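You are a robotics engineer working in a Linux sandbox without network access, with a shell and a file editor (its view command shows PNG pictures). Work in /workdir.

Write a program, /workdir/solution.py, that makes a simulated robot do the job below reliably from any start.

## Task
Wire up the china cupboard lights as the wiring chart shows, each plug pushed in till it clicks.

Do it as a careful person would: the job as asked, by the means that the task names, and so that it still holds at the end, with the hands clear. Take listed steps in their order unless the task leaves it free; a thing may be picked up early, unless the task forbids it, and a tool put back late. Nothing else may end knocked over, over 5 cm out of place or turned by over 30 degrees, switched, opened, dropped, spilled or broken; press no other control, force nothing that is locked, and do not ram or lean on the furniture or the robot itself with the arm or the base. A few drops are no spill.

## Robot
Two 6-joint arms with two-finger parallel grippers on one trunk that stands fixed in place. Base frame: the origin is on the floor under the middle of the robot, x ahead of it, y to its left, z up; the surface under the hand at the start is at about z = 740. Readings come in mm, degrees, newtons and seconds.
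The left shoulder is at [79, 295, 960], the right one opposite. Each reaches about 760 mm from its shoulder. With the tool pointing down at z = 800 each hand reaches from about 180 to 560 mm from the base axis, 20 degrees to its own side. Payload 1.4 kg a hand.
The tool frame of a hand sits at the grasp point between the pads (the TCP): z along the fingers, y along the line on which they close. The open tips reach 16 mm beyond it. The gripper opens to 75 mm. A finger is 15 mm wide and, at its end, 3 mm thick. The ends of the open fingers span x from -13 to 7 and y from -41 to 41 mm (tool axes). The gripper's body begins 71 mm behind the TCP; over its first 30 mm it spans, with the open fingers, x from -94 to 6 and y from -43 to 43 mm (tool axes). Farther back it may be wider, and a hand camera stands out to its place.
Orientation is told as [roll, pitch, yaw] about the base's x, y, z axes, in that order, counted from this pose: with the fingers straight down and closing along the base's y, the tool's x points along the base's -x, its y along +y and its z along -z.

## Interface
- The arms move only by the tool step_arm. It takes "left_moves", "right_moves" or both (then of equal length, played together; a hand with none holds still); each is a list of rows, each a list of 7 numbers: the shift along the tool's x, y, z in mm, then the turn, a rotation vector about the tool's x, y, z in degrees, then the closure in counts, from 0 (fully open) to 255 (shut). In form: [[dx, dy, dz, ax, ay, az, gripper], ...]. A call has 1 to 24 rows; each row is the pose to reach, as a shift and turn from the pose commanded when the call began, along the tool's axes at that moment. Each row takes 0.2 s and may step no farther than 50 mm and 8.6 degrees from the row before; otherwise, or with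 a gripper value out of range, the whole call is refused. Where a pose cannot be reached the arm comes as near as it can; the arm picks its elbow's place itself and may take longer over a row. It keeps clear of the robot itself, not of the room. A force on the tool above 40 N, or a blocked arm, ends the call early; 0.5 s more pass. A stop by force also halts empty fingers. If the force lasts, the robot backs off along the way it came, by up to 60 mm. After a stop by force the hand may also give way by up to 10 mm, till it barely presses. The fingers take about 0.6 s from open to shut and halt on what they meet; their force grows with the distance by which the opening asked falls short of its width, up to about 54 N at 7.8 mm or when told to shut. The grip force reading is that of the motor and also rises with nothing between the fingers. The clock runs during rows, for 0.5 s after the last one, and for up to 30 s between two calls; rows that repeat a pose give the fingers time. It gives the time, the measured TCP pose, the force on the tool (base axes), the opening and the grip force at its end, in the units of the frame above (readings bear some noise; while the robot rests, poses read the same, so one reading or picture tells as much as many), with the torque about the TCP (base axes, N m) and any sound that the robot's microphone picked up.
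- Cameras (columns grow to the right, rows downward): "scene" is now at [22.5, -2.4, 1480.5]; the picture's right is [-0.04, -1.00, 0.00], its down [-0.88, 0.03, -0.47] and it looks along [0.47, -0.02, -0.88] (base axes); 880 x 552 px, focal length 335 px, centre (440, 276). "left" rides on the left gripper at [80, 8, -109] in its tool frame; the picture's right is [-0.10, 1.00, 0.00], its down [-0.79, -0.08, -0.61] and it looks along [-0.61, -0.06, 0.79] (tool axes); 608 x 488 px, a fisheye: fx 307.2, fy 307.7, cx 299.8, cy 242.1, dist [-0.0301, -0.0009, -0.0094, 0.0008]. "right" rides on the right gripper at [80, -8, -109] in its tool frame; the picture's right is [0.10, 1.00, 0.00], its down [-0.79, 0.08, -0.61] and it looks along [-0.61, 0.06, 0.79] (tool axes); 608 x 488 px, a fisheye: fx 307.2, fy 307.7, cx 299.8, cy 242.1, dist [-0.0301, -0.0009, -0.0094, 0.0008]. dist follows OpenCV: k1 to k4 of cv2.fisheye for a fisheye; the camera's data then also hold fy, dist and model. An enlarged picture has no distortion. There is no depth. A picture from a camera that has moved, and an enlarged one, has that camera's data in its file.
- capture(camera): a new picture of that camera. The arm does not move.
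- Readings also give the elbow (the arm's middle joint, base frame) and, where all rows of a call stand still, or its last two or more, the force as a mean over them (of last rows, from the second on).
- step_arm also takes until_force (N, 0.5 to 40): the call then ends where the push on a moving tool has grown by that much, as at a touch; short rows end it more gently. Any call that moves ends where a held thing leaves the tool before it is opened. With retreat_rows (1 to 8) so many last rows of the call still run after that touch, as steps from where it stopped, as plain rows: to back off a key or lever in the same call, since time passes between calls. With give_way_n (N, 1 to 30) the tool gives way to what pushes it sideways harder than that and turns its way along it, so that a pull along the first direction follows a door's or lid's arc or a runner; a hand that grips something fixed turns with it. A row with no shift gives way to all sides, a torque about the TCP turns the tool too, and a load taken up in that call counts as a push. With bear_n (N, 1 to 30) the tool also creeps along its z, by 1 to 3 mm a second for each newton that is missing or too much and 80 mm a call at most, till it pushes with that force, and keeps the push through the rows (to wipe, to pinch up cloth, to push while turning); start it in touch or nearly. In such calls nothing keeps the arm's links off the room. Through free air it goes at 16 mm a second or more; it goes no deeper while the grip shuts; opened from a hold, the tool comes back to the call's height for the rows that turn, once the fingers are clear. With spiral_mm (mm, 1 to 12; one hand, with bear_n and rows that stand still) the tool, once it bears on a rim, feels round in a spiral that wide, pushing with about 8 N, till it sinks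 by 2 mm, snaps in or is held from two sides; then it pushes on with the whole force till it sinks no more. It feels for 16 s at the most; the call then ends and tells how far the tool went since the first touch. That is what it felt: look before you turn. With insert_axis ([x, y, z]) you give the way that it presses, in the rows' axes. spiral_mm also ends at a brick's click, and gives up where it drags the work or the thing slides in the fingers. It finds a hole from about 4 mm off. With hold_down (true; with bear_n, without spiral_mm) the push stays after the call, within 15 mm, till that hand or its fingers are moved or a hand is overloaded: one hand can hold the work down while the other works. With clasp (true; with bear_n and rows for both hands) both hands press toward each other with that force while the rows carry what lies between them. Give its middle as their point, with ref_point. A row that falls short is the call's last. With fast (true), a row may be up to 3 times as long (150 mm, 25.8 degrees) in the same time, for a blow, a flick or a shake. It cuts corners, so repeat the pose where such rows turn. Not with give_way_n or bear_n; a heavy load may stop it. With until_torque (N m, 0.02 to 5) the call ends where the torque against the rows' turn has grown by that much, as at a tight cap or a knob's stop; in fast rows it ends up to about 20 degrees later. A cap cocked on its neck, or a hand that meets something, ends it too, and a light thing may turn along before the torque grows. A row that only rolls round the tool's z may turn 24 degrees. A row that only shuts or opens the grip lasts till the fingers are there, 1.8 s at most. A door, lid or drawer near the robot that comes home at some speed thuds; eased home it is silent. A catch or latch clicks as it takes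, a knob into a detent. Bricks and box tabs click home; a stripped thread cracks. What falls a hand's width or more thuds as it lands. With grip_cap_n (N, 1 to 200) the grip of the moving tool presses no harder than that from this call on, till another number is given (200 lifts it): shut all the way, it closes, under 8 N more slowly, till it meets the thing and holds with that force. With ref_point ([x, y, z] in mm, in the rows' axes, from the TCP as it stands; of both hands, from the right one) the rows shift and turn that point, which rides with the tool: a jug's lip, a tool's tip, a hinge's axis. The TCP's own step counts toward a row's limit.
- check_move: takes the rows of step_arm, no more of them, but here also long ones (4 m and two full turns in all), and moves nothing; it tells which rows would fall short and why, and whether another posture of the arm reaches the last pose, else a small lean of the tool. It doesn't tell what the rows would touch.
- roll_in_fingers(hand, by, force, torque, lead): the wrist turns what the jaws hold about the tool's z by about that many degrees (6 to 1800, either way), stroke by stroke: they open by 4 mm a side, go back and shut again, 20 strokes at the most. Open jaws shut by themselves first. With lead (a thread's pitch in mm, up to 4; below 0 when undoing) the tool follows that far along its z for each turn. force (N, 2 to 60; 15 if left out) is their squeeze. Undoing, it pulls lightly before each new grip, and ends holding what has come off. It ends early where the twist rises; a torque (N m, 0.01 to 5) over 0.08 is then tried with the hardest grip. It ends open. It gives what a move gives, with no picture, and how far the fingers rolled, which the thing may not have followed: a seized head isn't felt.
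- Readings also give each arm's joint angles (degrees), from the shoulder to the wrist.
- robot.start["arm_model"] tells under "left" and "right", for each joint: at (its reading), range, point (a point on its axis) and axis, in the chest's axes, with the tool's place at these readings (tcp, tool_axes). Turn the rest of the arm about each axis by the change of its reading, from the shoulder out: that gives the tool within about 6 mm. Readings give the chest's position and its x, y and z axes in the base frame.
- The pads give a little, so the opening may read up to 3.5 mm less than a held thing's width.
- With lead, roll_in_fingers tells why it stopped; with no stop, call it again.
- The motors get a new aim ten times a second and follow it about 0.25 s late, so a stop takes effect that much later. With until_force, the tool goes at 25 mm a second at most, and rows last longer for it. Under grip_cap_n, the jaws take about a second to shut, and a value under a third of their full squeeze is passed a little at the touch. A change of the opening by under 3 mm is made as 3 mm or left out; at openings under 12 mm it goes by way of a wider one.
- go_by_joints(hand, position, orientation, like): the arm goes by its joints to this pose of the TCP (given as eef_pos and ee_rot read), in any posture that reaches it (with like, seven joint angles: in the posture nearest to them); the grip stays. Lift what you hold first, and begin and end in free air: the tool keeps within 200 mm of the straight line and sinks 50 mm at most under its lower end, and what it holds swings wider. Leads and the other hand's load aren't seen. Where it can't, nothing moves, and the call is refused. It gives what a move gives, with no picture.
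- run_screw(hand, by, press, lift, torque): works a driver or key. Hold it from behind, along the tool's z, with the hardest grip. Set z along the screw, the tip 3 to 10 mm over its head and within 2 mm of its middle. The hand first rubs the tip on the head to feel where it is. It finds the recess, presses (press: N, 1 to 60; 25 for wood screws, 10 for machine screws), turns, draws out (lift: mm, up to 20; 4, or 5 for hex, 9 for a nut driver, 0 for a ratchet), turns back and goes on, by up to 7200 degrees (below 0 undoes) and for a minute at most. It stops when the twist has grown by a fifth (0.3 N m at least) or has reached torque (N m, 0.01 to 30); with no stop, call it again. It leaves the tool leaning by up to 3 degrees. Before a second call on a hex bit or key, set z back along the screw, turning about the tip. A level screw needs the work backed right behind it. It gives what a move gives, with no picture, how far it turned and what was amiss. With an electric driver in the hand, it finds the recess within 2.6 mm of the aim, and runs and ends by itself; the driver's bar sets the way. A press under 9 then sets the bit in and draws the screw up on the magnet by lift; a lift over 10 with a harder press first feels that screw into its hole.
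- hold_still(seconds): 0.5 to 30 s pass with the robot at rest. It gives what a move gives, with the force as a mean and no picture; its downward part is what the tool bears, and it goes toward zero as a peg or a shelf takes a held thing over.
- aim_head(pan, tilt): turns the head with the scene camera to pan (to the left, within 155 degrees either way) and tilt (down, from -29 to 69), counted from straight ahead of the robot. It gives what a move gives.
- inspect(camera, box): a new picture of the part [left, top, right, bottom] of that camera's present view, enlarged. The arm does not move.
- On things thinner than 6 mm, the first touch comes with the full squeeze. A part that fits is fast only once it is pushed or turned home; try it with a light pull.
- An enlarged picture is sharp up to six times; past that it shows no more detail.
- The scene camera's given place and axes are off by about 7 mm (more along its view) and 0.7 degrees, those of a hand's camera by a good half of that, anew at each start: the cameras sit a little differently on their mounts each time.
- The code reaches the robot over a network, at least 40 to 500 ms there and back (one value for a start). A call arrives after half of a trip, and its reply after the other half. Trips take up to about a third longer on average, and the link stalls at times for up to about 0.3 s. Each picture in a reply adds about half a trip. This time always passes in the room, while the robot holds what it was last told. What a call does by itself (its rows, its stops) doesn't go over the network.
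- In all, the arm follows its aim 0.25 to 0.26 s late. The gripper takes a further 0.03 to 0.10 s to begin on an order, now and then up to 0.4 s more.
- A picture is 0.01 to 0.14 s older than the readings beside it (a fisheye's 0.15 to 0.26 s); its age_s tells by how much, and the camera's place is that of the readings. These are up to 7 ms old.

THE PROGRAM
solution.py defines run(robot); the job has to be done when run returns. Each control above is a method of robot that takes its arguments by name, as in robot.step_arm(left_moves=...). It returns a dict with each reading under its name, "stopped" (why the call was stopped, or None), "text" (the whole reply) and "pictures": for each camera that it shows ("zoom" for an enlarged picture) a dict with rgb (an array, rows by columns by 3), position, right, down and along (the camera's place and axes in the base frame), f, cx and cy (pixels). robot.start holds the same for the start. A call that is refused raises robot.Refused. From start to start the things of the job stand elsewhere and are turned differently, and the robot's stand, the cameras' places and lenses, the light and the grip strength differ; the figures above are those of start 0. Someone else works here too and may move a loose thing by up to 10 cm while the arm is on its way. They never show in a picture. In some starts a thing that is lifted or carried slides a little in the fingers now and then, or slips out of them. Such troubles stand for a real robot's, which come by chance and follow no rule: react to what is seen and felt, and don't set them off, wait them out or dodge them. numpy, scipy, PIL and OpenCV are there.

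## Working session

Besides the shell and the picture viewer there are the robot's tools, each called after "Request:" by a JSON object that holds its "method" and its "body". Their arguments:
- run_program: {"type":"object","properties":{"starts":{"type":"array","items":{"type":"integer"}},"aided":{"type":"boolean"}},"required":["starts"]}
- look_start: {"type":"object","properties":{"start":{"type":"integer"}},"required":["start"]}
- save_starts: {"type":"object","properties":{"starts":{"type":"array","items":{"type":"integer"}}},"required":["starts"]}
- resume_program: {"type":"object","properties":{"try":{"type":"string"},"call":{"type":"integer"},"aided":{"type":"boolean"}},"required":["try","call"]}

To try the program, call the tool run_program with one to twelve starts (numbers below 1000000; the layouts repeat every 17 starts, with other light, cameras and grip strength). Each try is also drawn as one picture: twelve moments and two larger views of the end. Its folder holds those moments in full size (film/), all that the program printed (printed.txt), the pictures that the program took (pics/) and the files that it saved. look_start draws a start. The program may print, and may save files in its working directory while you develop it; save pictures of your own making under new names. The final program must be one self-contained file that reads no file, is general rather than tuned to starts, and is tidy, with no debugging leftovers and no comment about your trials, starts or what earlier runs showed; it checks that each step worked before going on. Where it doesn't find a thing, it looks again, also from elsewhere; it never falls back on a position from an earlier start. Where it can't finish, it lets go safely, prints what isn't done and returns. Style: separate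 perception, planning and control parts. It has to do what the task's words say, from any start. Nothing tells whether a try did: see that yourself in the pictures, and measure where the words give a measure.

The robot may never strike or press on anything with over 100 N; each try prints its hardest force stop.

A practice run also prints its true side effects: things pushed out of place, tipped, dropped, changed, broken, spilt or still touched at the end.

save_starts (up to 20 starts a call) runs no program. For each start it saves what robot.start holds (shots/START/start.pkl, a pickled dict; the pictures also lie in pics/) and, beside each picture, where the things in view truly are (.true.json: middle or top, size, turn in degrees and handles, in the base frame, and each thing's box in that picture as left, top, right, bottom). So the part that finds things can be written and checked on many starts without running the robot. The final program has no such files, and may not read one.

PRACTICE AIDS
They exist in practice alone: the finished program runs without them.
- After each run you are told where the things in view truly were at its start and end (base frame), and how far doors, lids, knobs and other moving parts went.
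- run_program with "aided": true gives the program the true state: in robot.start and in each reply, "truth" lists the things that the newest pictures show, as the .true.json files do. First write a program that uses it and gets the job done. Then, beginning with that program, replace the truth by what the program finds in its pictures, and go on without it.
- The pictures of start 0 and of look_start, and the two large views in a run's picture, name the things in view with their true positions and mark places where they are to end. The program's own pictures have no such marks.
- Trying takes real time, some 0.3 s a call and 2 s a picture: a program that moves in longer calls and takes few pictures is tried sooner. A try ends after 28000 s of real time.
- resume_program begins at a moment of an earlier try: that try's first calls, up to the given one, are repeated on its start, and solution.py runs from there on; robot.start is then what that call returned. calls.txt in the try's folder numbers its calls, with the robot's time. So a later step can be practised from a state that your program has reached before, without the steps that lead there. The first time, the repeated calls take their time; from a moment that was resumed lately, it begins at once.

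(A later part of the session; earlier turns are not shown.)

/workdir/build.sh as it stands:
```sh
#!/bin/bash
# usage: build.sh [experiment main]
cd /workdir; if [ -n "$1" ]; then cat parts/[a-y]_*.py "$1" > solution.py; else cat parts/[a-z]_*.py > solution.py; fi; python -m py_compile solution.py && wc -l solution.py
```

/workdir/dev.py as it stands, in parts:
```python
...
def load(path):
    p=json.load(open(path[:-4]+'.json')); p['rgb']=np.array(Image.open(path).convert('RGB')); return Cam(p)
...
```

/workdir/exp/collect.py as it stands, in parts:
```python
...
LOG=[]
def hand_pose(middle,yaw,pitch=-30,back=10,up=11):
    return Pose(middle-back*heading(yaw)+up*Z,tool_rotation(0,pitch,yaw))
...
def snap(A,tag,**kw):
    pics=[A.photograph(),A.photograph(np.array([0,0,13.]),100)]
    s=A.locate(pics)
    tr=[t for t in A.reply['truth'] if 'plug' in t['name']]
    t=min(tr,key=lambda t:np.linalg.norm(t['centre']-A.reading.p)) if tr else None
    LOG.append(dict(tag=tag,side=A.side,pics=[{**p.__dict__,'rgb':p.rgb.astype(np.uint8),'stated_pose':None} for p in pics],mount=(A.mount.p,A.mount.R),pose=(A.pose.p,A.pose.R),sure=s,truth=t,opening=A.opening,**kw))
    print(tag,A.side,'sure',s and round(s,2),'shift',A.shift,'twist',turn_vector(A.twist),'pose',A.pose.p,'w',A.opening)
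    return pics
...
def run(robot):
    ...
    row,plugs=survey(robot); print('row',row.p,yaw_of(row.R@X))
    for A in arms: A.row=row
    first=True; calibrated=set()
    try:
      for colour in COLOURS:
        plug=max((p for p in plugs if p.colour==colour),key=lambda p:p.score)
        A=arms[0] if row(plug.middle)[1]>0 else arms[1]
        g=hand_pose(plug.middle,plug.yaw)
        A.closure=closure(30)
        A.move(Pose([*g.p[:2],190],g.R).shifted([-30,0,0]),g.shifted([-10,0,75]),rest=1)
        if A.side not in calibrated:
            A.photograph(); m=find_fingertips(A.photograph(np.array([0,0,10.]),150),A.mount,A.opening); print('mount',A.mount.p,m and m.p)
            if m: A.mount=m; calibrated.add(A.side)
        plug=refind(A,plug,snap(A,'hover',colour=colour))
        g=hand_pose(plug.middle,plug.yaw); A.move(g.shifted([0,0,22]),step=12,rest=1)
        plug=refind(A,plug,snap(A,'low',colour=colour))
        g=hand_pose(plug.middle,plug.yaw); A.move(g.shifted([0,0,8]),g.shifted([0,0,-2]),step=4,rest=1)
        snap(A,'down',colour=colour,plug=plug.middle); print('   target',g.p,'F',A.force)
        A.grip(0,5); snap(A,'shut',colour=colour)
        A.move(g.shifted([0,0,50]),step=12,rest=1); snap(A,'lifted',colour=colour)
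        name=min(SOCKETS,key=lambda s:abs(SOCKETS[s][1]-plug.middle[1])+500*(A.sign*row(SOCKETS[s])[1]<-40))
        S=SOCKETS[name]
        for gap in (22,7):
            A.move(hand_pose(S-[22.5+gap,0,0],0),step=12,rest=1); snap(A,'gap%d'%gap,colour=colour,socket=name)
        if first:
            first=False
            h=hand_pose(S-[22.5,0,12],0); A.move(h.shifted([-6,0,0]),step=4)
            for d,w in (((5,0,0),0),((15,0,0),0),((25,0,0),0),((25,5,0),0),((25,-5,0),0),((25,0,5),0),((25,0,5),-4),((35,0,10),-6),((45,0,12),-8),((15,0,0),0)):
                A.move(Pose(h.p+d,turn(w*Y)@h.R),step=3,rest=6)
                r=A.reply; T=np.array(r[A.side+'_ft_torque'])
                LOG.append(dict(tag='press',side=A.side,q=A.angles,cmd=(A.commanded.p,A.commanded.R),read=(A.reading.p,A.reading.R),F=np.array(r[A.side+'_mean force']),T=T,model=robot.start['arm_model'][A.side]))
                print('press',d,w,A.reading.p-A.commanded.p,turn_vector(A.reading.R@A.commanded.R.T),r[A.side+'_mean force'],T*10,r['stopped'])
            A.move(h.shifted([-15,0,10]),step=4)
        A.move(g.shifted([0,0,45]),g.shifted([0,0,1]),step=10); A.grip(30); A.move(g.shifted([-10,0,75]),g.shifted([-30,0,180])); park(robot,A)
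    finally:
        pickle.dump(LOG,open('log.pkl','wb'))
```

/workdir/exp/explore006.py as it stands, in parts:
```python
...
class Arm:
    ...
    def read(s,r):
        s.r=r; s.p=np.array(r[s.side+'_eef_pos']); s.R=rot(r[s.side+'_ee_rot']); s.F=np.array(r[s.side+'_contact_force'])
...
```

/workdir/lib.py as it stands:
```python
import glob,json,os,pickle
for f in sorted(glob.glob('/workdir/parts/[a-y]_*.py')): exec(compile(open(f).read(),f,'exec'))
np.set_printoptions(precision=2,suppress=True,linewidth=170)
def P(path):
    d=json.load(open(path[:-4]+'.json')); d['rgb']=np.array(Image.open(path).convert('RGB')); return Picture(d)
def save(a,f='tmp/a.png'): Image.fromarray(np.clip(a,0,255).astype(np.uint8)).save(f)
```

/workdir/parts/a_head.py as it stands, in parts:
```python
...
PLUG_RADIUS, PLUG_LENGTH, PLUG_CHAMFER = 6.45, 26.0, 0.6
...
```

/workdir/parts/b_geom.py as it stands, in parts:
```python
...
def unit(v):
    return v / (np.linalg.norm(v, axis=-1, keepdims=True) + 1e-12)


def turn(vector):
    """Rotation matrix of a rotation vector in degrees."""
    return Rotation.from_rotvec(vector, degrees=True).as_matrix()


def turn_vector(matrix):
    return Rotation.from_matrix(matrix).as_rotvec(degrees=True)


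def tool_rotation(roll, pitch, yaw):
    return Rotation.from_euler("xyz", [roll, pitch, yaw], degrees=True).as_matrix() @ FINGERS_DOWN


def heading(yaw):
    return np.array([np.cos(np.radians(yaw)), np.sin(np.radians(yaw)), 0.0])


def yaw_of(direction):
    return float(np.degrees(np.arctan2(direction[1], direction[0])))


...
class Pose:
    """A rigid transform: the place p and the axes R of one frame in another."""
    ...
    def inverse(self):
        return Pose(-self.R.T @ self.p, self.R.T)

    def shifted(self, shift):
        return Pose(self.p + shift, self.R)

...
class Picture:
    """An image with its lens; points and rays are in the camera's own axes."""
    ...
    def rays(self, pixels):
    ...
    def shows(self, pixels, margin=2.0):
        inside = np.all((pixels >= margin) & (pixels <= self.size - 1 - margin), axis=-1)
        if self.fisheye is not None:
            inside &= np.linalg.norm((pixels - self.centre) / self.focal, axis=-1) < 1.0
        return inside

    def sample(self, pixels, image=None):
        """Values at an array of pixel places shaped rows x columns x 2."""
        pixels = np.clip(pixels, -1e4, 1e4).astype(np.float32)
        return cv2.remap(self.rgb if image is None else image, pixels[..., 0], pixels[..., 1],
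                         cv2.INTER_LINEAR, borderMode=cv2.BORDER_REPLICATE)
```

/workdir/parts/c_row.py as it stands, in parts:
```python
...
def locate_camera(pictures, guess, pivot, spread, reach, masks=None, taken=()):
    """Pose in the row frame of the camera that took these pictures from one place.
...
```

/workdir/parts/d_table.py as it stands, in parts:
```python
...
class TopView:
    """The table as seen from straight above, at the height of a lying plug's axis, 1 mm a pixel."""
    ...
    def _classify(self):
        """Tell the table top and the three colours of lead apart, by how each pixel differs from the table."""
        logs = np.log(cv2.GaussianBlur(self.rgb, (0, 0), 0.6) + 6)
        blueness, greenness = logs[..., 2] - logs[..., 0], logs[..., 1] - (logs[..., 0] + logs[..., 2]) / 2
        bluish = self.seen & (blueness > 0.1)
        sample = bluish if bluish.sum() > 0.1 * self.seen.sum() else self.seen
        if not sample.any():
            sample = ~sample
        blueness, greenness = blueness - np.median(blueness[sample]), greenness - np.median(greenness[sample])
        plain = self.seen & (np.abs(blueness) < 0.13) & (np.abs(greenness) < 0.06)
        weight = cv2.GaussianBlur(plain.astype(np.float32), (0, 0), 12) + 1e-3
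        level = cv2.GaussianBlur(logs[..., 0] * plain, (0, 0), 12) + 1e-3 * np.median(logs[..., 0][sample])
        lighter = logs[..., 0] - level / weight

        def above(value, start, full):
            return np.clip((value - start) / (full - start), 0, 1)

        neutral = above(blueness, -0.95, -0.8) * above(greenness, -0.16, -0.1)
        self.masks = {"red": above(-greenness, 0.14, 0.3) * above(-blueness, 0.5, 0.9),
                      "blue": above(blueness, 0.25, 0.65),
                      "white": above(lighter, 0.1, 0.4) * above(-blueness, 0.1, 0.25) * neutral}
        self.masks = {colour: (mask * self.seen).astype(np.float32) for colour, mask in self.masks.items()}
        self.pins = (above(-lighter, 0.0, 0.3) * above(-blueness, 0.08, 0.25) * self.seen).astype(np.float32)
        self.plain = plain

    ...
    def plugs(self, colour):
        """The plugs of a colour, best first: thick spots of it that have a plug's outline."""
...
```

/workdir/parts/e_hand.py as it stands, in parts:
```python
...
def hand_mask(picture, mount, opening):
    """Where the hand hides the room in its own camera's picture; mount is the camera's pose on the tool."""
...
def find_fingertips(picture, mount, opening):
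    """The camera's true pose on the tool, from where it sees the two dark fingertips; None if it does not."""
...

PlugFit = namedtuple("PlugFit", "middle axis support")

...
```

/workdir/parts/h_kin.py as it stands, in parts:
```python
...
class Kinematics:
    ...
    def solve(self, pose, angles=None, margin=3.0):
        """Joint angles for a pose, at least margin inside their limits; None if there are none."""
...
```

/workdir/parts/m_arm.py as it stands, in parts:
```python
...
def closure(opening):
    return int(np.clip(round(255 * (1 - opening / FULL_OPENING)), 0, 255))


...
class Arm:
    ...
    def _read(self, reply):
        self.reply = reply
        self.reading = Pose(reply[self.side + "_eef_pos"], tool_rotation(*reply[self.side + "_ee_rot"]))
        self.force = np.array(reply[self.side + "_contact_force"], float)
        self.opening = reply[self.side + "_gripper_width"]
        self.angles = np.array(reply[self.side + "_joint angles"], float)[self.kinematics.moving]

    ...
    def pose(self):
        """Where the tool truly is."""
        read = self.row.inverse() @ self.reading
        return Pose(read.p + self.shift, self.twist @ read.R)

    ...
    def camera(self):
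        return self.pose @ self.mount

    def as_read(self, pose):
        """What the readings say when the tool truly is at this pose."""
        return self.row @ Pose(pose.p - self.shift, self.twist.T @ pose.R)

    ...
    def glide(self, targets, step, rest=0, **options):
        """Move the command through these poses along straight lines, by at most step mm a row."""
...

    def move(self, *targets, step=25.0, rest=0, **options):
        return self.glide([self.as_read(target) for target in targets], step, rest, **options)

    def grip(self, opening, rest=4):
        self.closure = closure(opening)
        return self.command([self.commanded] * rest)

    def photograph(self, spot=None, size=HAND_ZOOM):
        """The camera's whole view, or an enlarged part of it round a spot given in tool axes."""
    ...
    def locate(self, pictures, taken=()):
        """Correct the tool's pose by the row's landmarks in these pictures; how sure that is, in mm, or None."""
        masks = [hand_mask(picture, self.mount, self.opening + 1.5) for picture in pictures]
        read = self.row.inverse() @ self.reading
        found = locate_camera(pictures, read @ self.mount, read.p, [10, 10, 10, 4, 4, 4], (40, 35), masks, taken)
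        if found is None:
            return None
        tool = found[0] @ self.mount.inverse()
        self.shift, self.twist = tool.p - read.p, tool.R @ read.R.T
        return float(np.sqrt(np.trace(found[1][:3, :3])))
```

Request:
{"method": "run_program", "body": {"starts": [0,4,9], "aided": true}}

```text
start 0: the program crashed; ended at 15 s after 9 calls; force stops 0; side effects: none; picture: runs/009_start0/film.png
truly, at the start (base frame, mm): red lead middle [344.0, 139.0, 742.0]; red plug middle [421.0, 177.0, 746.0], turned -80.0 degrees; red plug middle [429.0, 128.0, 746.0], turned -81.0 degrees; blue lead middle [335.0, -81.0, 743.0]; blue plug middle [426.0, -100.0, 746.0], turned -116.0 degrees; blue plug middle [392.0, -137.0, 746.0], turned -116.0 degrees; white lead middle [304.0, 330.0, 742.0]; white plug middle [369.0, 388.0, 746.0], turned -65.0 degrees; white plug middle [390.0, 342.0, 746.0], turned -65.0 degrees; white lead middle [343.0, -4.0, 745.0]; white plug middle [424.0, 23.0, 746.0], turned -88.0 degrees; white plug middle [428.0, -29.0, 746.0], turned -91.0 degrees; white lead middle [279.0, -296.0, 742.0]; white plug middle [365.0, -291.0, 746.0], turned -103.0 degrees; white plug middle [354.0, -340.0, 746.0], turned -103.0 degrees
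truly, at the end (base frame, mm): red lead middle [344.0, 139.0, 742.0]; red plug middle [421.0, 177.0, 746.0], turned -80.0 degrees; red plug middle [429.0, 128.0, 746.0], turned -81.0 degrees; blue lead middle [335.0, -81.0, 743.0]; blue plug middle [426.0, -100.0, 746.0], turned -116.0 degrees; blue plug middle [392.0, -137.0, 746.0], turned -116.0 degrees; white lead middle [304.0, 330.0, 742.0]; white plug middle [369.0, 388.0, 746.0], turned -65.0 degrees; white plug middle [390.0, 342.0, 746.0], turned -65.0 degrees; white lead middle [343.0, -4.0, 745.0]; white plug middle [424.0, 23.0, 746.0], turned -88.0 degrees; white plug middle [428.0, -29.0, 746.0], turned -91.0 degrees; white lead middle [279.0, -296.0, 742.0]; white plug middle [365.0, -291.0, 746.0], turned -103.0 degrees; white plug middle [354.0, -340.0, 746.0], turned -103.0 degrees
row [497.    7.4 742. ] -0.3448467621876969
Traceback (most recent call last):
  File "solution.py", line 807, in run
    A.photograph(); m=find_fingertips(A.photograph(np.array([0,0,10.]),150),A.mount,A.opening); print('mount',A.mount.p,m and m.p)
    ~~~~~~~~~~~~^^
  File "solution.py", line 745, in photograph
    self._read(reply)
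    ~~~~~~~~~~^^^^^^^
  File "solution.py", line 687, in _read
    self.reading = Pose(reply[self.side + "_eef_pos"], tool_rotation(*reply[self.side + "_ee_rot"]))
                        ~~~~~^^^^^^^^^^^^^^^^^^^^^^^^
KeyError: 'left_eef_pos'

start 4: the program crashed; ended at 14 s after 9 calls; force stops 0; side effects: none; picture: runs/009_start4/film.png
truly, at the start (base frame, mm): red lead middle [374.0, 127.0, 744.0]; red plug middle [460.0, 134.0, 746.0], turned -102.0 degrees; red plug middle [450.0, 84.0, 747.0], turned -104.0 degrees; blue lead middle [388.0, -229.0, 742.0]; blue plug middle [473.0, -243.0, 746.0], turned -116.0 degrees; blue plug middle [452.0, -288.0, 746.0], turned -116.0 degrees; white lead middle [296.0, 284.0, 742.0]; white plug middle [373.0, 322.0, 746.0], turned -81.0 degrees; white plug middle [381.0, 273.0, 746.0], turned -81.0 degrees; white lead middle [390.0, 25.0, 742.0]; white plug middle [475.0, 34.0, 746.0], turned -100.0 degrees; white plug middle [466.0, -14.0, 746.0], turned -101.0 degrees; white lead middle [397.0, -371.0, 742.0]; white plug middle [484.0, -366.0, 746.0], turned -104.0 degrees; white plug middle [472.0, -414.0, 746.0], turned -103.0 degrees
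truly, at the end (base frame, mm): red lead middle [374.0, 127.0, 744.0]; red plug middle [460.0, 134.0, 746.0], turned -102.0 degrees; red plug middle [450.0, 84.0, 747.0], turned -104.0 degrees; blue lead middle [388.0, -229.0, 742.0]; blue plug middle [473.0, -243.0, 746.0], turned -116.0 degrees; blue plug middle [452.0, -288.0, 746.0], turned -116.0 degrees; white lead middle [296.0, 284.0, 742.0]; white plug middle [373.0, 322.0, 746.0], turned -81.0 degrees; white plug middle [381.0, 273.0, 746.0], turned -81.0 degrees; white lead middle [390.0, 25.0, 742.0]; white plug middle [475.0, 34.0, 746.0], turned -100.0 degrees; white plug middle [466.0, -14.0, 746.0], turned -101.0 degrees; white lead middle [397.0, -371.0, 742.0]; white plug middle [484.0, -366.0, 746.0], turned -104.0 degrees; white plug middle [472.0, -414.0, 746.0], turned -103.0 degrees
row [518.6 -86.1 736.5] -0.10213261203632612
Traceback (most recent call last):
  File "solution.py", line 807, in run
    A.photograph(); m=find_fingertips(A.photograph(np.array([0,0,10.]),150),A.mount,A.opening); print('mount',A.mount.p,m and m.p)
    ~~~~~~~~~~~~^^
  File "solution.py", line 745, in photograph
    self._read(reply)
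    ~~~~~~~~~~^^^^^^^
  File "solution.py", line 687, in _read
    self.reading = Pose(reply[self.side + "_eef_pos"], tool_rotation(*reply[self.side + "_ee_rot"]))
                        ~~~~~^^^^^^^^^^^^^^^^^^^^^^^^
KeyError: 'left_eef_pos'

start 9: the program crashed; ended at 14 s after 9 calls; force stops 0; side effects: none; picture: runs/009_start9/film.png
truly, at the start (base frame, mm): red lead middle [352.0, 93.0, 742.0]; red plug middle [433.0, 122.0, 746.0], turned -87.0 degrees; red plug middle [436.0, 72.0, 746.0], turned -87.0 degrees; blue lead middle [415.0, -103.0, 747.0]; blue plug middle [501.0, -121.0, 746.0], turned -119.0 degrees; blue plug middle [472.0, -172.0, 746.0], turned -121.0 degrees; white lead middle [320.0, 293.0, 742.0]; white plug middle [393.0, 340.0, 746.0], turned -74.0 degrees; white plug middle [407.0, 292.0, 746.0], turned -74.0 degrees; white lead middle [401.0, -73.0, 742.0]; white plug middle [463.0, -21.0, 746.0], turned -68.0 degrees; white plug middle [491.0, -59.0, 746.0], turned -66.0 degrees; white lead middle [341.0, -362.0, 742.0]; white plug middle [424.0, -338.0, 746.0], turned -91.0 degrees; white plug middle [423.0, -388.0, 746.0], turned -91.0 degrees
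truly, at the end (base frame, mm): red lead middle [352.0, 93.0, 742.0]; red plug middle [433.0, 122.0, 746.0], turned -87.0 degrees; red plug middle [436.0, 72.0, 746.0], turned -87.0 degrees; blue lead middle [415.0, -103.0, 747.0]; blue plug middle [501.0, -121.0, 746.0], turned -119.0 degrees; blue plug middle [472.0, -172.0, 746.0], turned -121.0 degrees; white lead middle [320.0, 293.0, 742.0]; white plug middle [393.0, 340.0, 746.0], turned -74.0 degrees; white plug middle [407.0, 292.0, 746.0], turned -74.0 degrees; white lead middle [401.0, -73.0, 742.0]; white plug middle [463.0, -21.0, 746.0], turned -68.0 degrees; white plug middle [491.0, -59.0, 746.0], turned -66.0 degrees; white lead middle [341.0, -362.0, 742.0]; white plug middle [424.0, -338.0, 746.0], turned -91.0 degrees; white plug middle [423.0, -388.0, 746.0], turned -91.0 degrees
row [521.8 -87.  739.9] -0.49076825118674144
Traceback (most recent call last):
  File "solution.py", line 807, in run
    A.photograph(); m=find_fingertips(A.photograph(np.array([0,0,10.]),150),A.mount,A.opening); print('mount',A.mount.p,m and m.p)
    ~~~~~~~~~~~~^^
  File "solution.py", line 745, in photograph
    self._read(reply)
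    ~~~~~~~~~~^^^^^^^
  File "solution.py", line 687, in _read
    self.reading = Pose(reply[self.side + "_eef_pos"], tool_rotation(*reply[self.side + "_ee_rot"]))
                        ~~~~~^^^^^^^^^^^^^^^^^^^^^^^^
KeyError: 'left_eef_pos'
```

```bash
cd /workdir; python - <<'EOF'
import re
s=open('parts/m_arm.py').read()
s=s.replace("""        self._read(reply)
        return picture""","""        self.seen = reply
        return picture""")
s=s.replace("locate_camera(pictures, read @ self.mount, read.p, [10, 10, 10, 4, 4, 4]","locate_camera(pictures, self.camera, self.pose.p, [12, 12, 12, 4, 4, 4]")
open('parts/m_arm.py','w').write(s)
s=open('exp/collect.py').read()
s=s.replace("A.reply['truth']","A.seen['truth']")
open('exp/collect.py','w').write(s)
EOF
./build.sh exp/collect.py
```

```text
831 solution.py
```

Request:
{"method": "run_program", "body": {"starts": [0], "aided": true}}

```text
start 0: the program ran to its end; ended at 159 s after 100 calls; force stops 0; side effects: none; picture: runs/010_start0/film.png
truly, at the start (base frame, mm): red lead middle [344.0, 139.0, 742.0]; red plug middle [421.0, 177.0, 746.0], turned -80.0 degrees; red plug middle [429.0, 128.0, 746.0], turned -81.0 degrees; blue lead middle [335.0, -81.0, 743.0]; blue plug middle [426.0, -100.0, 746.0], turned -116.0 degrees; blue plug middle [392.0, -137.0, 746.0], turned -116.0 degrees; white lead middle [304.0, 330.0, 742.0]; white plug middle [369.0, 388.0, 746.0], turned -65.0 degrees; white plug middle [390.0, 342.0, 746.0], turned -65.0 degrees; white lead middle [343.0, -4.0, 745.0]; white plug middle [424.0, 23.0, 746.0], turned -88.0 degrees; white plug middle [428.0, -29.0, 746.0], turned -91.0 degrees; white lead middle [279.0, -296.0, 742.0]; white plug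 middle [365.0, -291.0, 746.0], turned -103.0 degrees; white plug middle [354.0, -340.0, 746.0], turned -103.0 degrees
truly, at the end (base frame, mm): red lead middle [343.0, 139.0, 742.0]; red plug middle [419.0, 179.0, 746.0], turned -80.0 degrees; red plug middle [429.0, 128.0, 746.0], turned -81.0 degrees; blue lead middle [336.0, -80.0, 744.0]; blue plug middle [426.0, -99.0, 747.0], turned -116.0 degrees; blue plug middle [392.0, -137.0, 747.0], turned -116.0 degrees; white lead middle [304.0, 330.0, 742.0]; white plug middle [369.0, 388.0, 746.0], turned -65.0 degrees; white plug middle [390.0, 342.0, 746.0], turned -65.0 degrees; white lead middle [343.0, -4.0, 745.0]; white plug middle [424.0, 23.0, 747.0], turned -88.0 degrees; white plug middle [428.0, -29.0, 747.0], turned -91.0 degrees; white lead middle [280.0, -294.0, 742.0]; white plug middle [365.0, -290.0, 746.0], turned -107.0 degrees; white plug middle [353.0, -336.0, 747.0], turned -102.0 degrees
6   7.4] [-1.3  1.7 41.8] [0.84, -1.01, -0.28] [-0.1 -0.1  0.3] None
press (25, -5, 0) 0 [-10.4  37.9  10.3] [-1.2  1.8 41.6] [-1.91, 1.43, 0.67] [-1.1 -0.2 -0.1] None
press (25, 0, 5) 0 [-12.1  35.7   6.9] [-1.2  1.8 41.8] [1.15, -0.93, -0.74] [0.3 0.1 0.3] None
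press (25, 0, 5) -4 [-13.9  36.2   5.8] [-1.3  2.1 41.4] [1.11, -0.24, -0.49] [-0.1  0.1  0.1] None
press (35, 0, 10) -6 [-18.9  41.4   4.5] [-1.2  2.7 41.4] [-0.03, -0.38, -0.61] [-0.1  0.3  0. ] None
press (45, 0, 12) -8 [-19.2  46.8   7.8] [-1.6  2.3 41.3] [-0.86, -0.03, 0.4] [-0.2  0.  -0.1] None
press (15, 0, 0) 0 [-9.2 28.9  9.6] [-1.5  1.4 41.5] [-1.07, 0.65, 0.26] [-0.2 -0.5  0.1] None
mount [  80.6   -8.8 -110.1] [  78.3   -9.9 -100.1]
hover right sure 0.46 shift [11.2  1.1  4.7] twist [ 1.  -2.4 -2. ] pose [ -65.6 -101.3  102. ] w 30.4
   seen [ -58.7 -109.8    6.5] -28.0 0.94 moved [0.2 0.2 0. ]
low right sure 0.43 shift [11.9  0.1  4.8] twist [ 0.9 -2.4 -2. ] pose [ -66.9 -103.7   41.5] w 30.4
   seen [ -60.3 -109.3    6.5] -26.0 0.9 moved [-1.5  0.5  0. ]
down right sure 0.51 shift [11.8  0.2  4.6] twist [ 0.9 -2.5 -1.9] pose [ -68.7 -104.8   18.7] w 30.4
   target [ -69.3 -104.9   17.4] F [-0.1  0.1  0.6]
shut right sure 0.5 shift [11.7  0.   4.6] twist [ 0.9 -2.5 -2. ] pose [ -69.  -104.8   18. ] w 11.4
lifted right sure 0.45 shift [12.   0.3  4.5] twist [ 0.9 -2.4 -1.9] pose [ -71.9 -107.4   64.4] w 11.4
gap22 right sure 0.24 shift [12.3 -1.7  4.3] twist [ 1.  -2.  -2.4] pose [-56.3 -65.2  49.8] w 11.4
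gap7 right sure 0.22 shift [10.5  0.1  4.5] twist [ 1.1 -1.9 -2.1] pose [-41.9 -58.9  51.1] w 11.4
hover right sure 1.57 shift [ 9.9 -2.1  6.7] twist [ 0.6 -1.9 -2.3] pose [-149.4 -349.3   96.3] w 29.6
   seen [-129.  -349.8    6.5] -14.0 0.93 moved [ 1.1 -0.7  0. ]
low right sure 2.69 shift [10.4 -1.4  7. ] twist [ 0.6 -1.9 -2.1] pose [-136.9 -347.2   42.9] w 29.6
   seen [-128.7 -349.8    6.5] -14.0 0.93 moved [ 0.3 -0.   0. ]
down right sure 2.68 shift [10.3 -1.1  7.8] twist [ 0.5 -1.8 -2.2] pose [-137.  -347.6   18.7] w 29.6
   target [-138.4 -347.4   17.4] F [-2.4  0.1  5.1]
shut right sure 2.65 shift [ 9.8 -1.5  7.5] twist [ 0.6 -1.8 -2.3] pose [-136.4 -347.4   18.7] w 11.4
lifted right sure 1.59 shift [ 9.9 -1.5  7. ] twist [ 0.6 -1.8 -2.3] pose [-140.  -346.7   64.3] w 11.4
gap22 right sure 0.53 shift [ 9.6 -3.4  6.9] twist [ 0.6 -1.7 -2.5] pose [ -54.8 -305.    49.1] w 11.4
gap7 right sure 0.48 shift [ 9.2 -2.4  6.2] twist [ 0.7 -1.7 -2.4] pose [ -40.3 -302.    49.5] w 11.4
```

```bash
cd /workdir; head -24 runs/010_start0/printed.txt | cut -c1-200
```

```text
row [497.    7.4 742. ] -0.3448467621876969
mount [  80.3    8.  -108.5] [  80.3    6.4 -109.3]
hover left sure 0.34 shift [13.   8.1 -6.8] twist [ 5.1  4.5 -2.9] pose [-67.8 172.   89.7] w 29.6
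   seen [-68.7 166.1   6.5] -172.0 0.53 moved [-4.8  0.   0. ]
low left sure None shift [13.   8.1 -6.8] twist [ 5.1  4.5 -2.9] pose [-62.3 167.5  52.1] w 29.6
   seen [-64.6 178.    6.5] 8.0 0.82 moved [ 4.1 11.9  0. ]
down left sure 1.37 shift [13.8 11.4 -3.7] twist [ 5.3  4.6 -3.1] pose [-79.5 165.1  30.3] w 29.6
   target [-74.5 176.6  17.4] F [-0.1  0.2  0. ]
shut left sure 1.12 shift [14.  10.6 -3.4] twist [ 5.3  4.9 -2.9] pose [-78.3 164.5  30.6] w 0.0
lifted left sure 0.58 shift [13.7 10.3 -4.3] twist [ 5.3  4.9 -2.9] pose [-79.5 163.8  72.9] w 0.0
gap22 left sure 0.35 shift [12.7  7.7 -5.1] twist [ 5.3  5.  -3. ] pose [-52.9 162.   59.7] w 0.0
gap7 left sure 0.3 shift [12.2  6.4 -5.4] twist [ 5.1  5.1 -2.9] pose [-44.6 172.9  59. ] w 0.0
press (5, 0, 0) 0 [-8.4 21.8 10.5] [-1.5  1.6 41.7] [-1.03, 0.43, 0.24] [-0.1 -0.1  0. ] None
press (15, 0, 0) 0 [-11.8  28.9   9.8] [-1.5  1.7 41.8] [-1.36, 0.25, 0.36] [0.2 0.1 0. ] None
press (25, 0, 0) 0 [-13.8  34.9   9.8] [-1.5  1.6 41.7] [-1.56, 0.51, 0.56] [0.3 0.1 0.3] None
press (25, 5, 0) 0 [-15.4  33.6   7.4] [-1.3  1.7 41.8] [0.84, -1.01, -0.28] [-0.1 -0.1  0.3] None
press (25, -5, 0) 0 [-10.4  37.9  10.3] [-1.2  1.8 41.6] [-1.91, 1.43, 0.67] [-1.1 -0.2 -0.1] None
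press (25, 0, 5) 0 [-12.1  35.7   6.9] [-1.2  1.8 41.8] [1.15, -0.93, -0.74] [0.3 0.1 0.3] None
press (25, 0, 5) -4 [-13.9  36.2   5.8] [-1.3  2.1 41.4] [1.11, -0.24, -0.49] [-0.1  0.1  0.1] None
press (35, 0, 10) -6 [-18.9  41.4   4.5] [-1.2  2.7 41.4] [-0.03, -0.38, -0.61] [-0.1  0.3  0. ] None
press (45, 0, 12) -8 [-19.2  46.8   7.8] [-1.6  2.3 41.3] [-0.86, -0.03, 0.4] [-0.2  0.  -0.1] None
press (15, 0, 0) 0 [-9.2 28.9  9.6] [-1.5  1.4 41.5] [-1.07, 0.65, 0.26] [-0.2 -0.5  0.1] None
mount [  80.6   -8.8 -110.1] [  78.3   -9.9 -100.1]
hover right sure 0.46 shift [11.2  1.1  4.7] twist [ 1.  -2.4 -2. ] pose [ -65.6 -101.3  102. ] w 30.4
```

View /workdir/runs/010_start0/film.png

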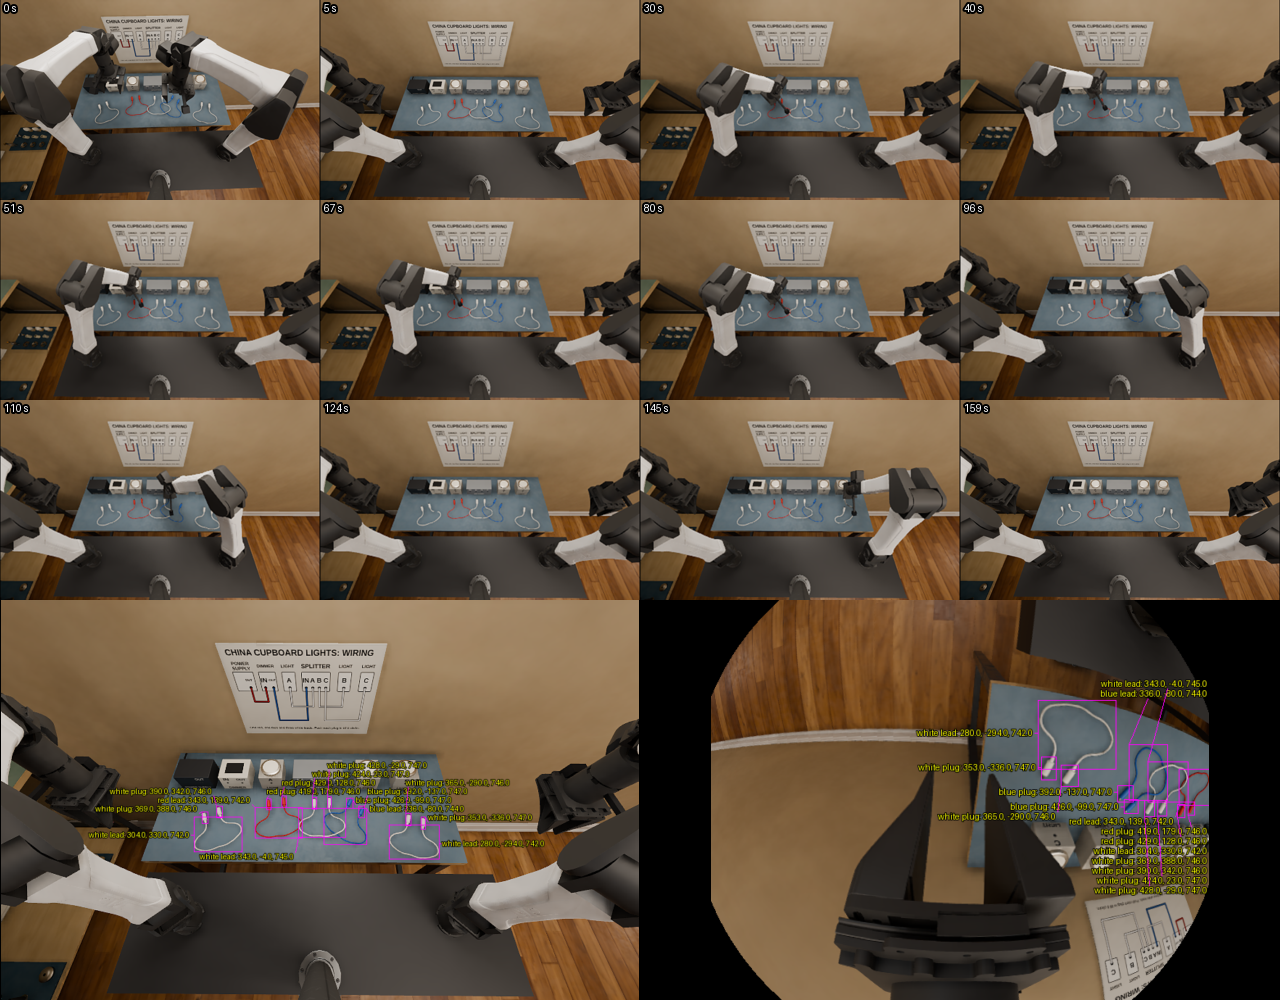

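```bash
cd /workdir; cat >> lib.py <<'EOF'
def unpick(d):
    p=Picture.__new__(Picture); p.__dict__.update(d); p.rgb=p.rgb.astype(np.float32); return p
def log(path):
    L=pickle.load(open(path,'rb'))
    for e in L:
        if 'pics' in e: e['pics']=[unpick(p) for p in e['pics']]
        for k in ('mount','pose','cmd','read'):
            if k in e: e[k]=Pose(*e[k])
    return L
def tile(ims,cols):
    H=max(i.shape[0] for i in ims);W=max(i.shape[1] for i in ims)
    ims=[np.pad(i,((0,H-i.shape[0]),(0,W-i.shape[1]),(0,0))) for i in ims]; ims+=[ims[0]*0]*(-len(ims)%cols)
    return np.vstack([np.hstack(ims[k:k+cols]) for k in range(0,len(ims),cols)])
EOF
python - <<'EOF'
from lib import *
L=log('runs/010_start0/log.pkl')
ims=[]
e=L[0]
masks=[hand_mask(q,e['mount'],e['opening']+1.5) for q in e['pics']]
tv=TopView(e['pics'],e['pose']@e['mount'],(-135,96),(5,236),masks)
print(tv.plugs('red'))
ims=[e['pics'][0].rgb+masks[0][...,None]*30,e['pics'][1].rgb,cv2.resize(np.vstack([tv.rgb,np.stack([tv.masks['red'],tv.pins,tv.seen*.3],-1)*255]).astype(np.float32),None,fx=2,fy=2)]
ims+=[e['pics'][1].rgb for e in L if e['tag'] in('lifted','gap7') and e['side']=='right'][:3]
save(tile(ims,3))
EOF
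```

```text
[LoosePlug(colour='red', middle=array([-55.74, 118.23,   6.45]), yaw=8.0, score=0.91954106092453), LoosePlug(colour='red', middle=array([-68.72, 166.12,   6.45]), yaw=-172.0, score=0.526175856590271)]
```

View /workdir/tmp/a.png

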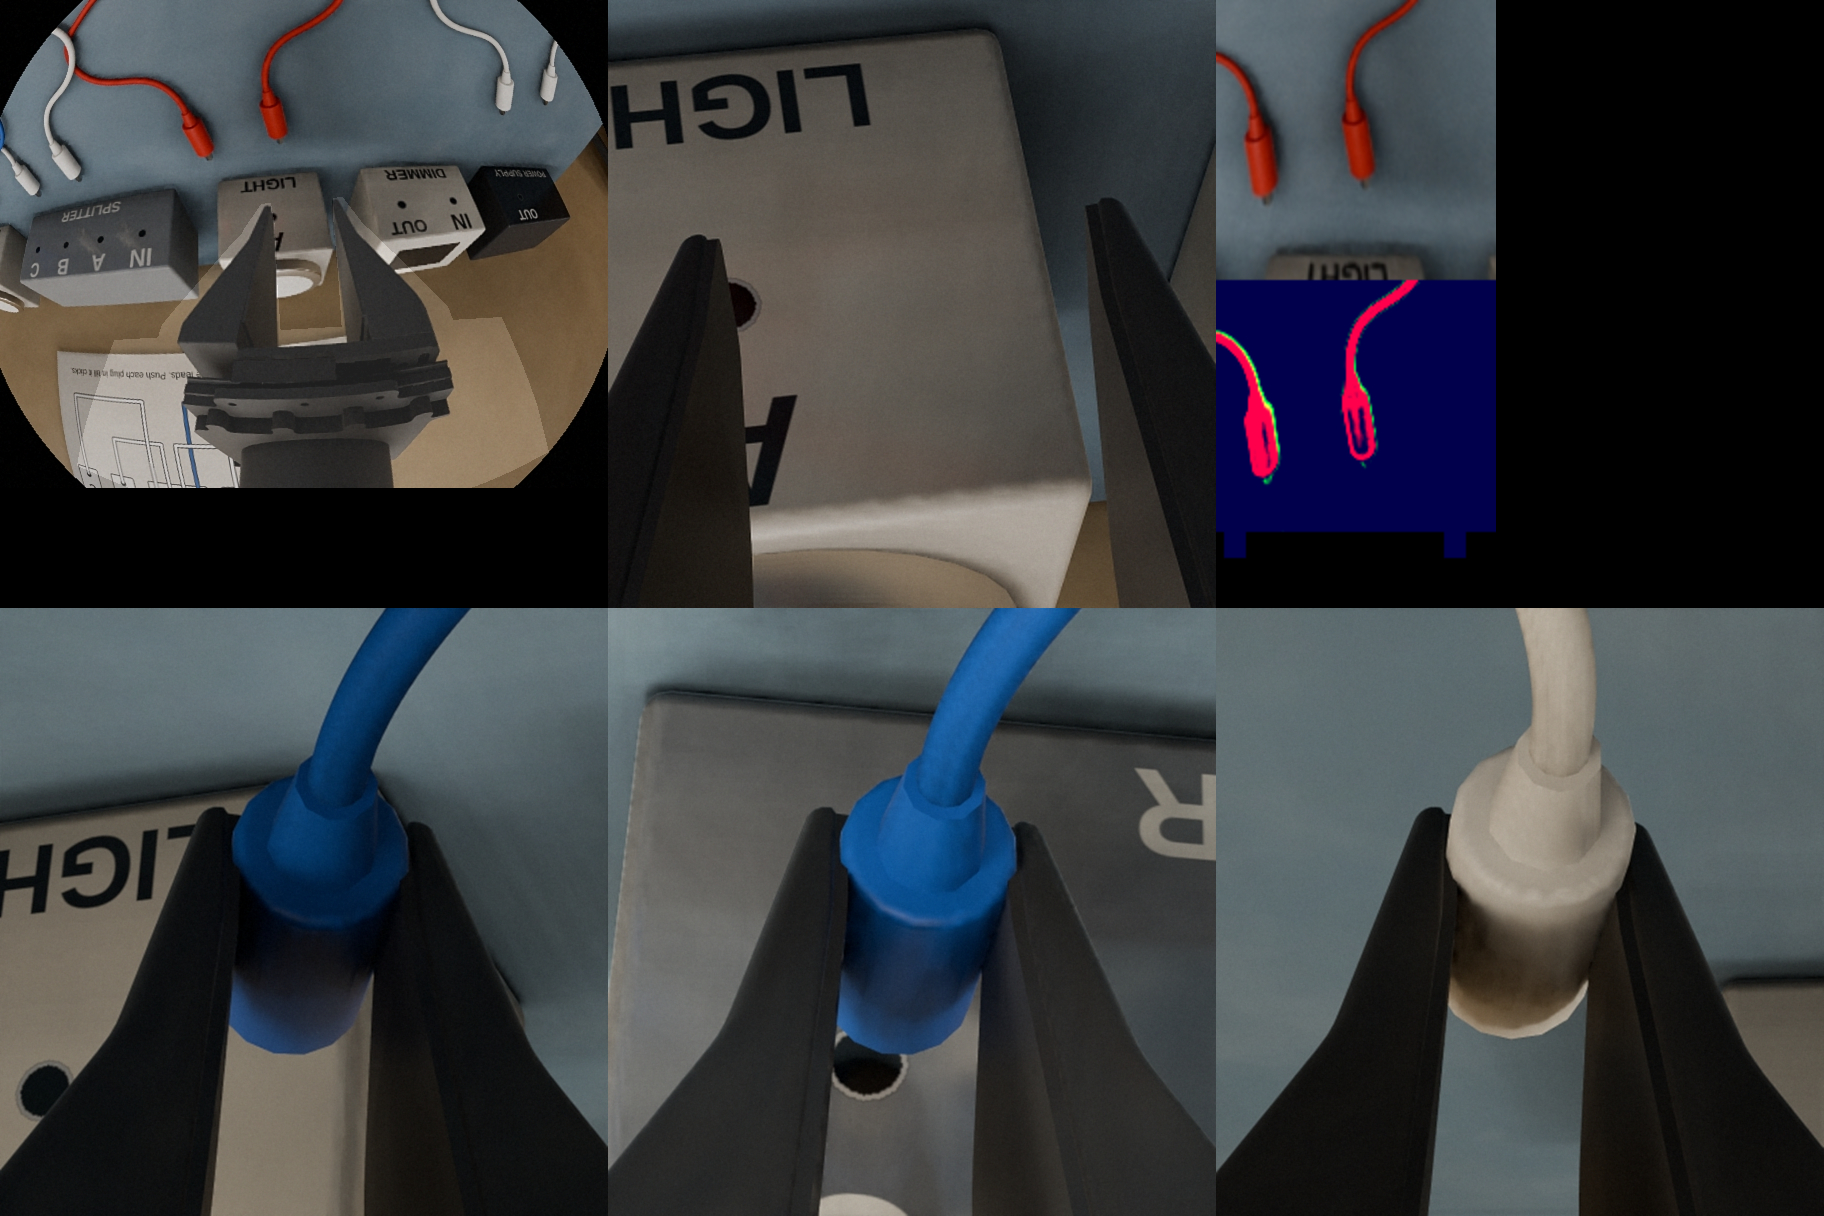

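```bash
cd /workdir; python - <<'EOF'
s=open('parts/d_table.py').read()
s=s.replace('''"red": above(-greenness, 0.14, 0.3) * above(-blueness, 0.5, 0.9),''','''"red": above(-greenness - blueness / 2, 0.72, 1.1),''')
s=s.replace('above(lighter, 0.1, 0.4) * above(-blueness, 0.1, 0.25)','above(lighter, 0.08, 0.3) * above(-blueness, 0.08, 0.2)')
open('parts/d_table.py','w').write(s)
s=open('parts/e_hand.py').read()
i=s.index('PlugFit = namedtuple')
s=s[:i]+'''PlugFit = namedtuple("PlugFit", "state middle axis support")
PLUG_SHADES = {"white": (1.0, 0.0, 0.0), "red": (0.6, -0.6, 0.0), "blue": (-0.6, 0.0, 0.6)}
FRONT_ARC = np.linspace(-62, 62, 24)
REAR_ARCS = np.r_[np.linspace(-135, -78, 14), np.linspace(78, 135, 14)]


class PlugOutline:
    """Fits the front and rear rims of a held plug to the edges in the hand camera's enlarged picture.

    A plug's state is its middle and the rise and yaw of its axis, in the frame that the camera's pose is in.
    """

    def __init__(self, picture, camera, colour):
        self.picture, self.camera = picture, camera
        self.shade = cv2.GaussianBlur(np.log(picture.rgb + 25) @ np.float32(PLUG_SHADES[colour]), (0, 0), 1.2)

    @staticmethod
    def axis(state):
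        rise = np.radians(state[3])
        return np.cos(rise) * heading(state[4]) + np.sin(rise) * Z

    def rims(self, state):
        """Pixels along the two rims, and the outward directions there."""
        axis, aside = self.axis(state), self.camera.p - state[:3]
        towards = unit(aside - axis * (aside @ axis))
        along = np.r_[np.ones_like(FRONT_ARC), -np.ones_like(REAR_ARCS)][:, None] * (PLUG_LENGTH / 2 - PLUG_CHAMFER)
        angles = np.radians(np.r_[FRONT_ARC, REAR_ARCS])[:, None] + np.array([0.0, 0.01])[:, None, None]
        radial = np.cos(angles) * towards + np.sin(angles) * np.cross(axis, towards)
        pixels, onward = self.picture.pixels(self.camera.inverse()(state[:3] + along * axis + PLUG_RADIUS * radial))
        return pixels, unit(onward - pixels) @ [[0, -1], [1, 0]]

    def search(self, states, sideways, upways):
        """The best few of these states, each also shifted across the view by up to so many pixels."""
        gx, gy = (cv2.Sobel(self.shade, -1, *order) / 8 for order in ((1, 0), (0, 1)))
        maps = []
        for angle in np.arange(24) * np.pi / 12:
            c, s = np.cos(angle), np.sin(angle)
            fall = np.maximum(-(c * gx + s * gy) - np.abs(c * gy - s * gx), 0).astype(np.float32)
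            sharp = np.maximum(fall - cv2.blur(fall, (11, 11)), 0)
            spread = cv2.GaussianBlur(cv2.dilate(sharp / (sharp + 0.008), np.ones((3, 3))), (0, 0), 1.2)
            maps.append(np.pad(spread[::2, ::2], 1))
        maps = np.array(maps)
        shifts = np.array(list(itertools.product(range(-sideways // 2, sideways // 2 + 1),
                                                 range(-upways // 2, upways // 2 + 1))))
        found = []
        for state in states:
            pixels, normals = self.rims(state)
            bins = np.round(np.arctan2(normals[:, 1], normals[:, 0]) * 12 / np.pi).astype(int) % 24
            at = np.clip(np.round(pixels / 2).astype(int) + 1 + shifts[:, None], 0, np.array(maps.shape[:0:-1]) - 1)
            scores = maps[bins, at[..., 1], at[..., 0]].mean(axis=1)
            middle = self.camera.inverse()(state[:3])
            moved = self.picture.rays(self.picture.pixels(middle) + 2 * shifts[scores.argmax()])
            swing = self.camera.R @ np.degrees(np.cross(unit(middle), moved))
            found.append((scores.max(), np.r_[self.camera(moved * np.linalg.norm(middle)), state[3] - swing[1], state[4]]))
        return [state for _, state in sorted(found, key=lambda f: -f[0])[:5]]

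    def refine(self, state, expected, spread):
        """Pull the rims on to the nearest edges, held near the expected state by its spread."""
        for reach in (8, 5, 4, 3, 3):
            pixels, normals = self.rims(state)
            steps = np.arange(-reach - 1, reach + 1.1, 0.5)
            profile = self.picture.sample(pixels[:, None] + steps[:, None] * normals[:, None], self.shade)
            fall = np.maximum(profile[:, :-2] - profile[:, 2:], 0)
            best = np.clip(np.argmax(fall * (1 - 0.4 * (steps[1:-1] / reach) ** 2), axis=1), 1, fall.shape[1] - 2)
            a, b, c = (fall[np.arange(len(best)), best + k] for k in (-1, 0, 1))
            miss = steps[1:-1][best] + np.clip(0.25 * (a - c) / np.minimum(a - 2 * b + c, -1e-9), -0.5, 0.5)
            trust = b ** 2 / (b ** 2 + 0.012 ** 2) * self.picture.shows(pixels) * (np.abs(miss) < reach)
            jacobian = np.stack([((self.rims(state + step)[0] - pixels) * normals).sum(axis=1) / 0.02
                                 for step in 0.02 * np.eye(5)], axis=1)
            change = np.zeros(5)
            for _ in range(5):
                weight = trust / (1 + ((miss - jacobian @ change) / max(1.8, reach / 3)) ** 2)
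                change = np.linalg.solve(jacobian.T @ (weight[:, None] * jacobian) + np.diag(spread ** -2.0),
                                         jacobian.T @ (weight * miss) + (expected - state) / spread ** 2)
            state = state + change
        support = min(weight[:len(FRONT_ARC)].mean(), weight[len(FRONT_ARC):].mean())
        return PlugFit(state, state[:3], self.axis(state), float(support))

    def fit(self, expected):
        """The plug's pose near the expected state; its support is over a half where both rims are clearly seen."""
        ray = unit(expected[:3] - self.camera.p)
        states = [expected + np.r_[depth * ray, rise, 0] for depth in (-8, -4, 0, 4, 8) for rise in np.arange(-14, 15, 1.2)]
        spread = np.array([10, 3, 10, 15, 3.0])
        return max((self.refine(state, expected, spread) for state in self.search(states, 24, 100)),
                   key=lambda fit: fit.support)
'''
open('parts/e_hand.py','w').write(s)
s=open('parts/m_arm.py').read()
s=s.replace('''    def move(self, *targets, step=25.0, rest=0, **options):
        return self.glide([self.as_read(target) for target in targets], step, rest, **options)
''','''    def move(self, *targets, step=25.0, rest=0, **options):
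        """Go through true poses in free air; False if the hand was stopped or fell short."""
        arrived = self.glide([self.as_read(target) for target in targets], step, rest, **options)
        lag = self.commanded.inverse() @ self.reading
        if np.linalg.norm(lag.p) > 14 or np.linalg.norm(turn_vector(lag.R)) > 5:
            self.commanded, arrived = self.reading, False
        return arrived
''')
open('parts/m_arm.py','w').write(s)
s=open('exp/collect.py').read()
s=s.replace("A.closure=closure(30)","A.closure=0")
s=s.replace("A.move(Pose(h.p+d,turn(w*Y)@h.R),step=3,rest=6)","A.glide([A.as_read(Pose(h.p+d,turn(w*Y)@h.R))],3,6)")
s=s.replace("A.photograph(); m=find_fingertips(A.photograph(np.array([0,0,10.]),150),A.mount,A.opening); print('mount',A.mount.p,m and m.p)",
 "A.photograph(); pic=A.photograph(np.array([0,0,10.]),230); m=find_fingertips(pic,A.mount,A.opening); print('mount',A.mount.p,m and m.p,A.opening); LOG.append(dict(tag='tips',pics=[{**pic.__dict__,'rgb':pic.rgb.astype(np.uint8),'stated_pose':None}],mount=(A.mount.p,A.mount.R),opening=A.opening))")
s=s.replace("g=hand_pose(plug.middle,plug.yaw); A.move(g.shifted([0,0,22])","A.closure=closure(30); g=hand_pose(plug.middle,plug.yaw); A.move(g.shifted([0,0,22])")
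s=s.replace("    print(tag,A.side,'sure'","    if tag in ('down','shut','gap7'): print(tag,A.side,'sure'")
open('exp/collect.py','w').write(s)
EOF
./build.sh exp/collect.py
cat > t_fit.py <<'EOF'
from lib import *
import sys,time
GR=Pose([0,0,0],tool_rotation(0,-30,0)); ims=[]
for run in sys.argv[1:]:
  for e in log(run+'/log.pkl'):
    if e['tag'] not in ('shut','lifted','gap22','gap7') or e['opening']<5: continue
    t=time.time(); o=PlugOutline(e['pics'][1],GR@e['mount'],e['colour']); f=o.fit(np.array([10,0,-11,0,0.]))
    T=e['pose']@GR.inverse(); ax=T.R@f.axis
    print(run[-8:],e['side'][0],e['colour'][0],e['tag'],f.state,round(f.support,2),'row',T(f.middle),'rise %.1f yaw %.1f'%(np.degrees(ax[2]),yaw_of(ax)),e['truth']['centre'],e['truth']['tilt'],e['truth']['yaw']+90)
    im=np.clip(e['pics'][1].rgb*1.3,0,255).astype(np.uint8).copy()
    for q in o.rims(f.state)[0]: cv2.circle(im,tuple(np.round(q).astype(int)),1,(0,255,0),-1)
    if e['tag'] in('shut','gap7'): ims.append(im[90:500,170:440])
print(time.time()-t)
save(tile(ims,6))
EOF
python t_fit.py runs/010_start0
```

```text
838 solution.py
0_start0 r b shut [ 12.75   0.23 -14.05   0.41  -0.22] 0.78 row [ -57.38 -110.26    4.07] rise 0.7 yaw -26.3 [426.0, -100.0, 746.0] 90 -26.0
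0_start0 r b lifted [ 13.5    0.29 -14.37   0.6   -0.09] 0.8 row [ -59.78 -113.19   49.94] rise 0.4 yaw -26.2 [422.0, -103.0, 792.0] 90 -26.0
0_start0 r b gap22 [ 13.62   0.28 -14.42   0.74  -0.13] 0.82 row [-42.85 -65.13  35.13] rise -0.1 yaw -1.1 [439.0, -55.0, 778.0] 89 -1.0
0_start0 r b gap7 [ 13.27   0.24 -14.24   0.72  -0.27] 0.73 row [-28.66 -58.62  36.81] rise 0.6 yaw 0.0 [454.0, -49.0, 779.0] 90 0.0
0_start0 r w shut [  5.89   0.11 -12.63  -0.62   0.26] 0.8 row [-130.55 -348.71    6.07] rise -0.2 yaw -13.8 [354.0, -339.0, 747.0] 90 -14.0
0_start0 r w lifted [  6.18   0.16 -12.76  -0.49   0.22] 0.81 row [-133.98 -347.99   51.46] rise -0.7 yaw -13.8 [350.0, -339.0, 792.0] 89 -14.0
0_start0 r w gap22 [  6.04   0.12 -12.7   -0.48   0.08] 0.84 row [ -48.81 -304.95   36.39] rise -0.6 yaw -0.7 [436.0, -295.0, 778.0] 90 0.0
0_start0 r w gap7 [  6.16   0.15 -12.79  -0.27   0.12] 0.77 row [ -34.15 -301.9    36.67] rise -0.3 yaw -0.2 [451.0, -292.0, 778.0] 90 0.0
0.576270341873169
```

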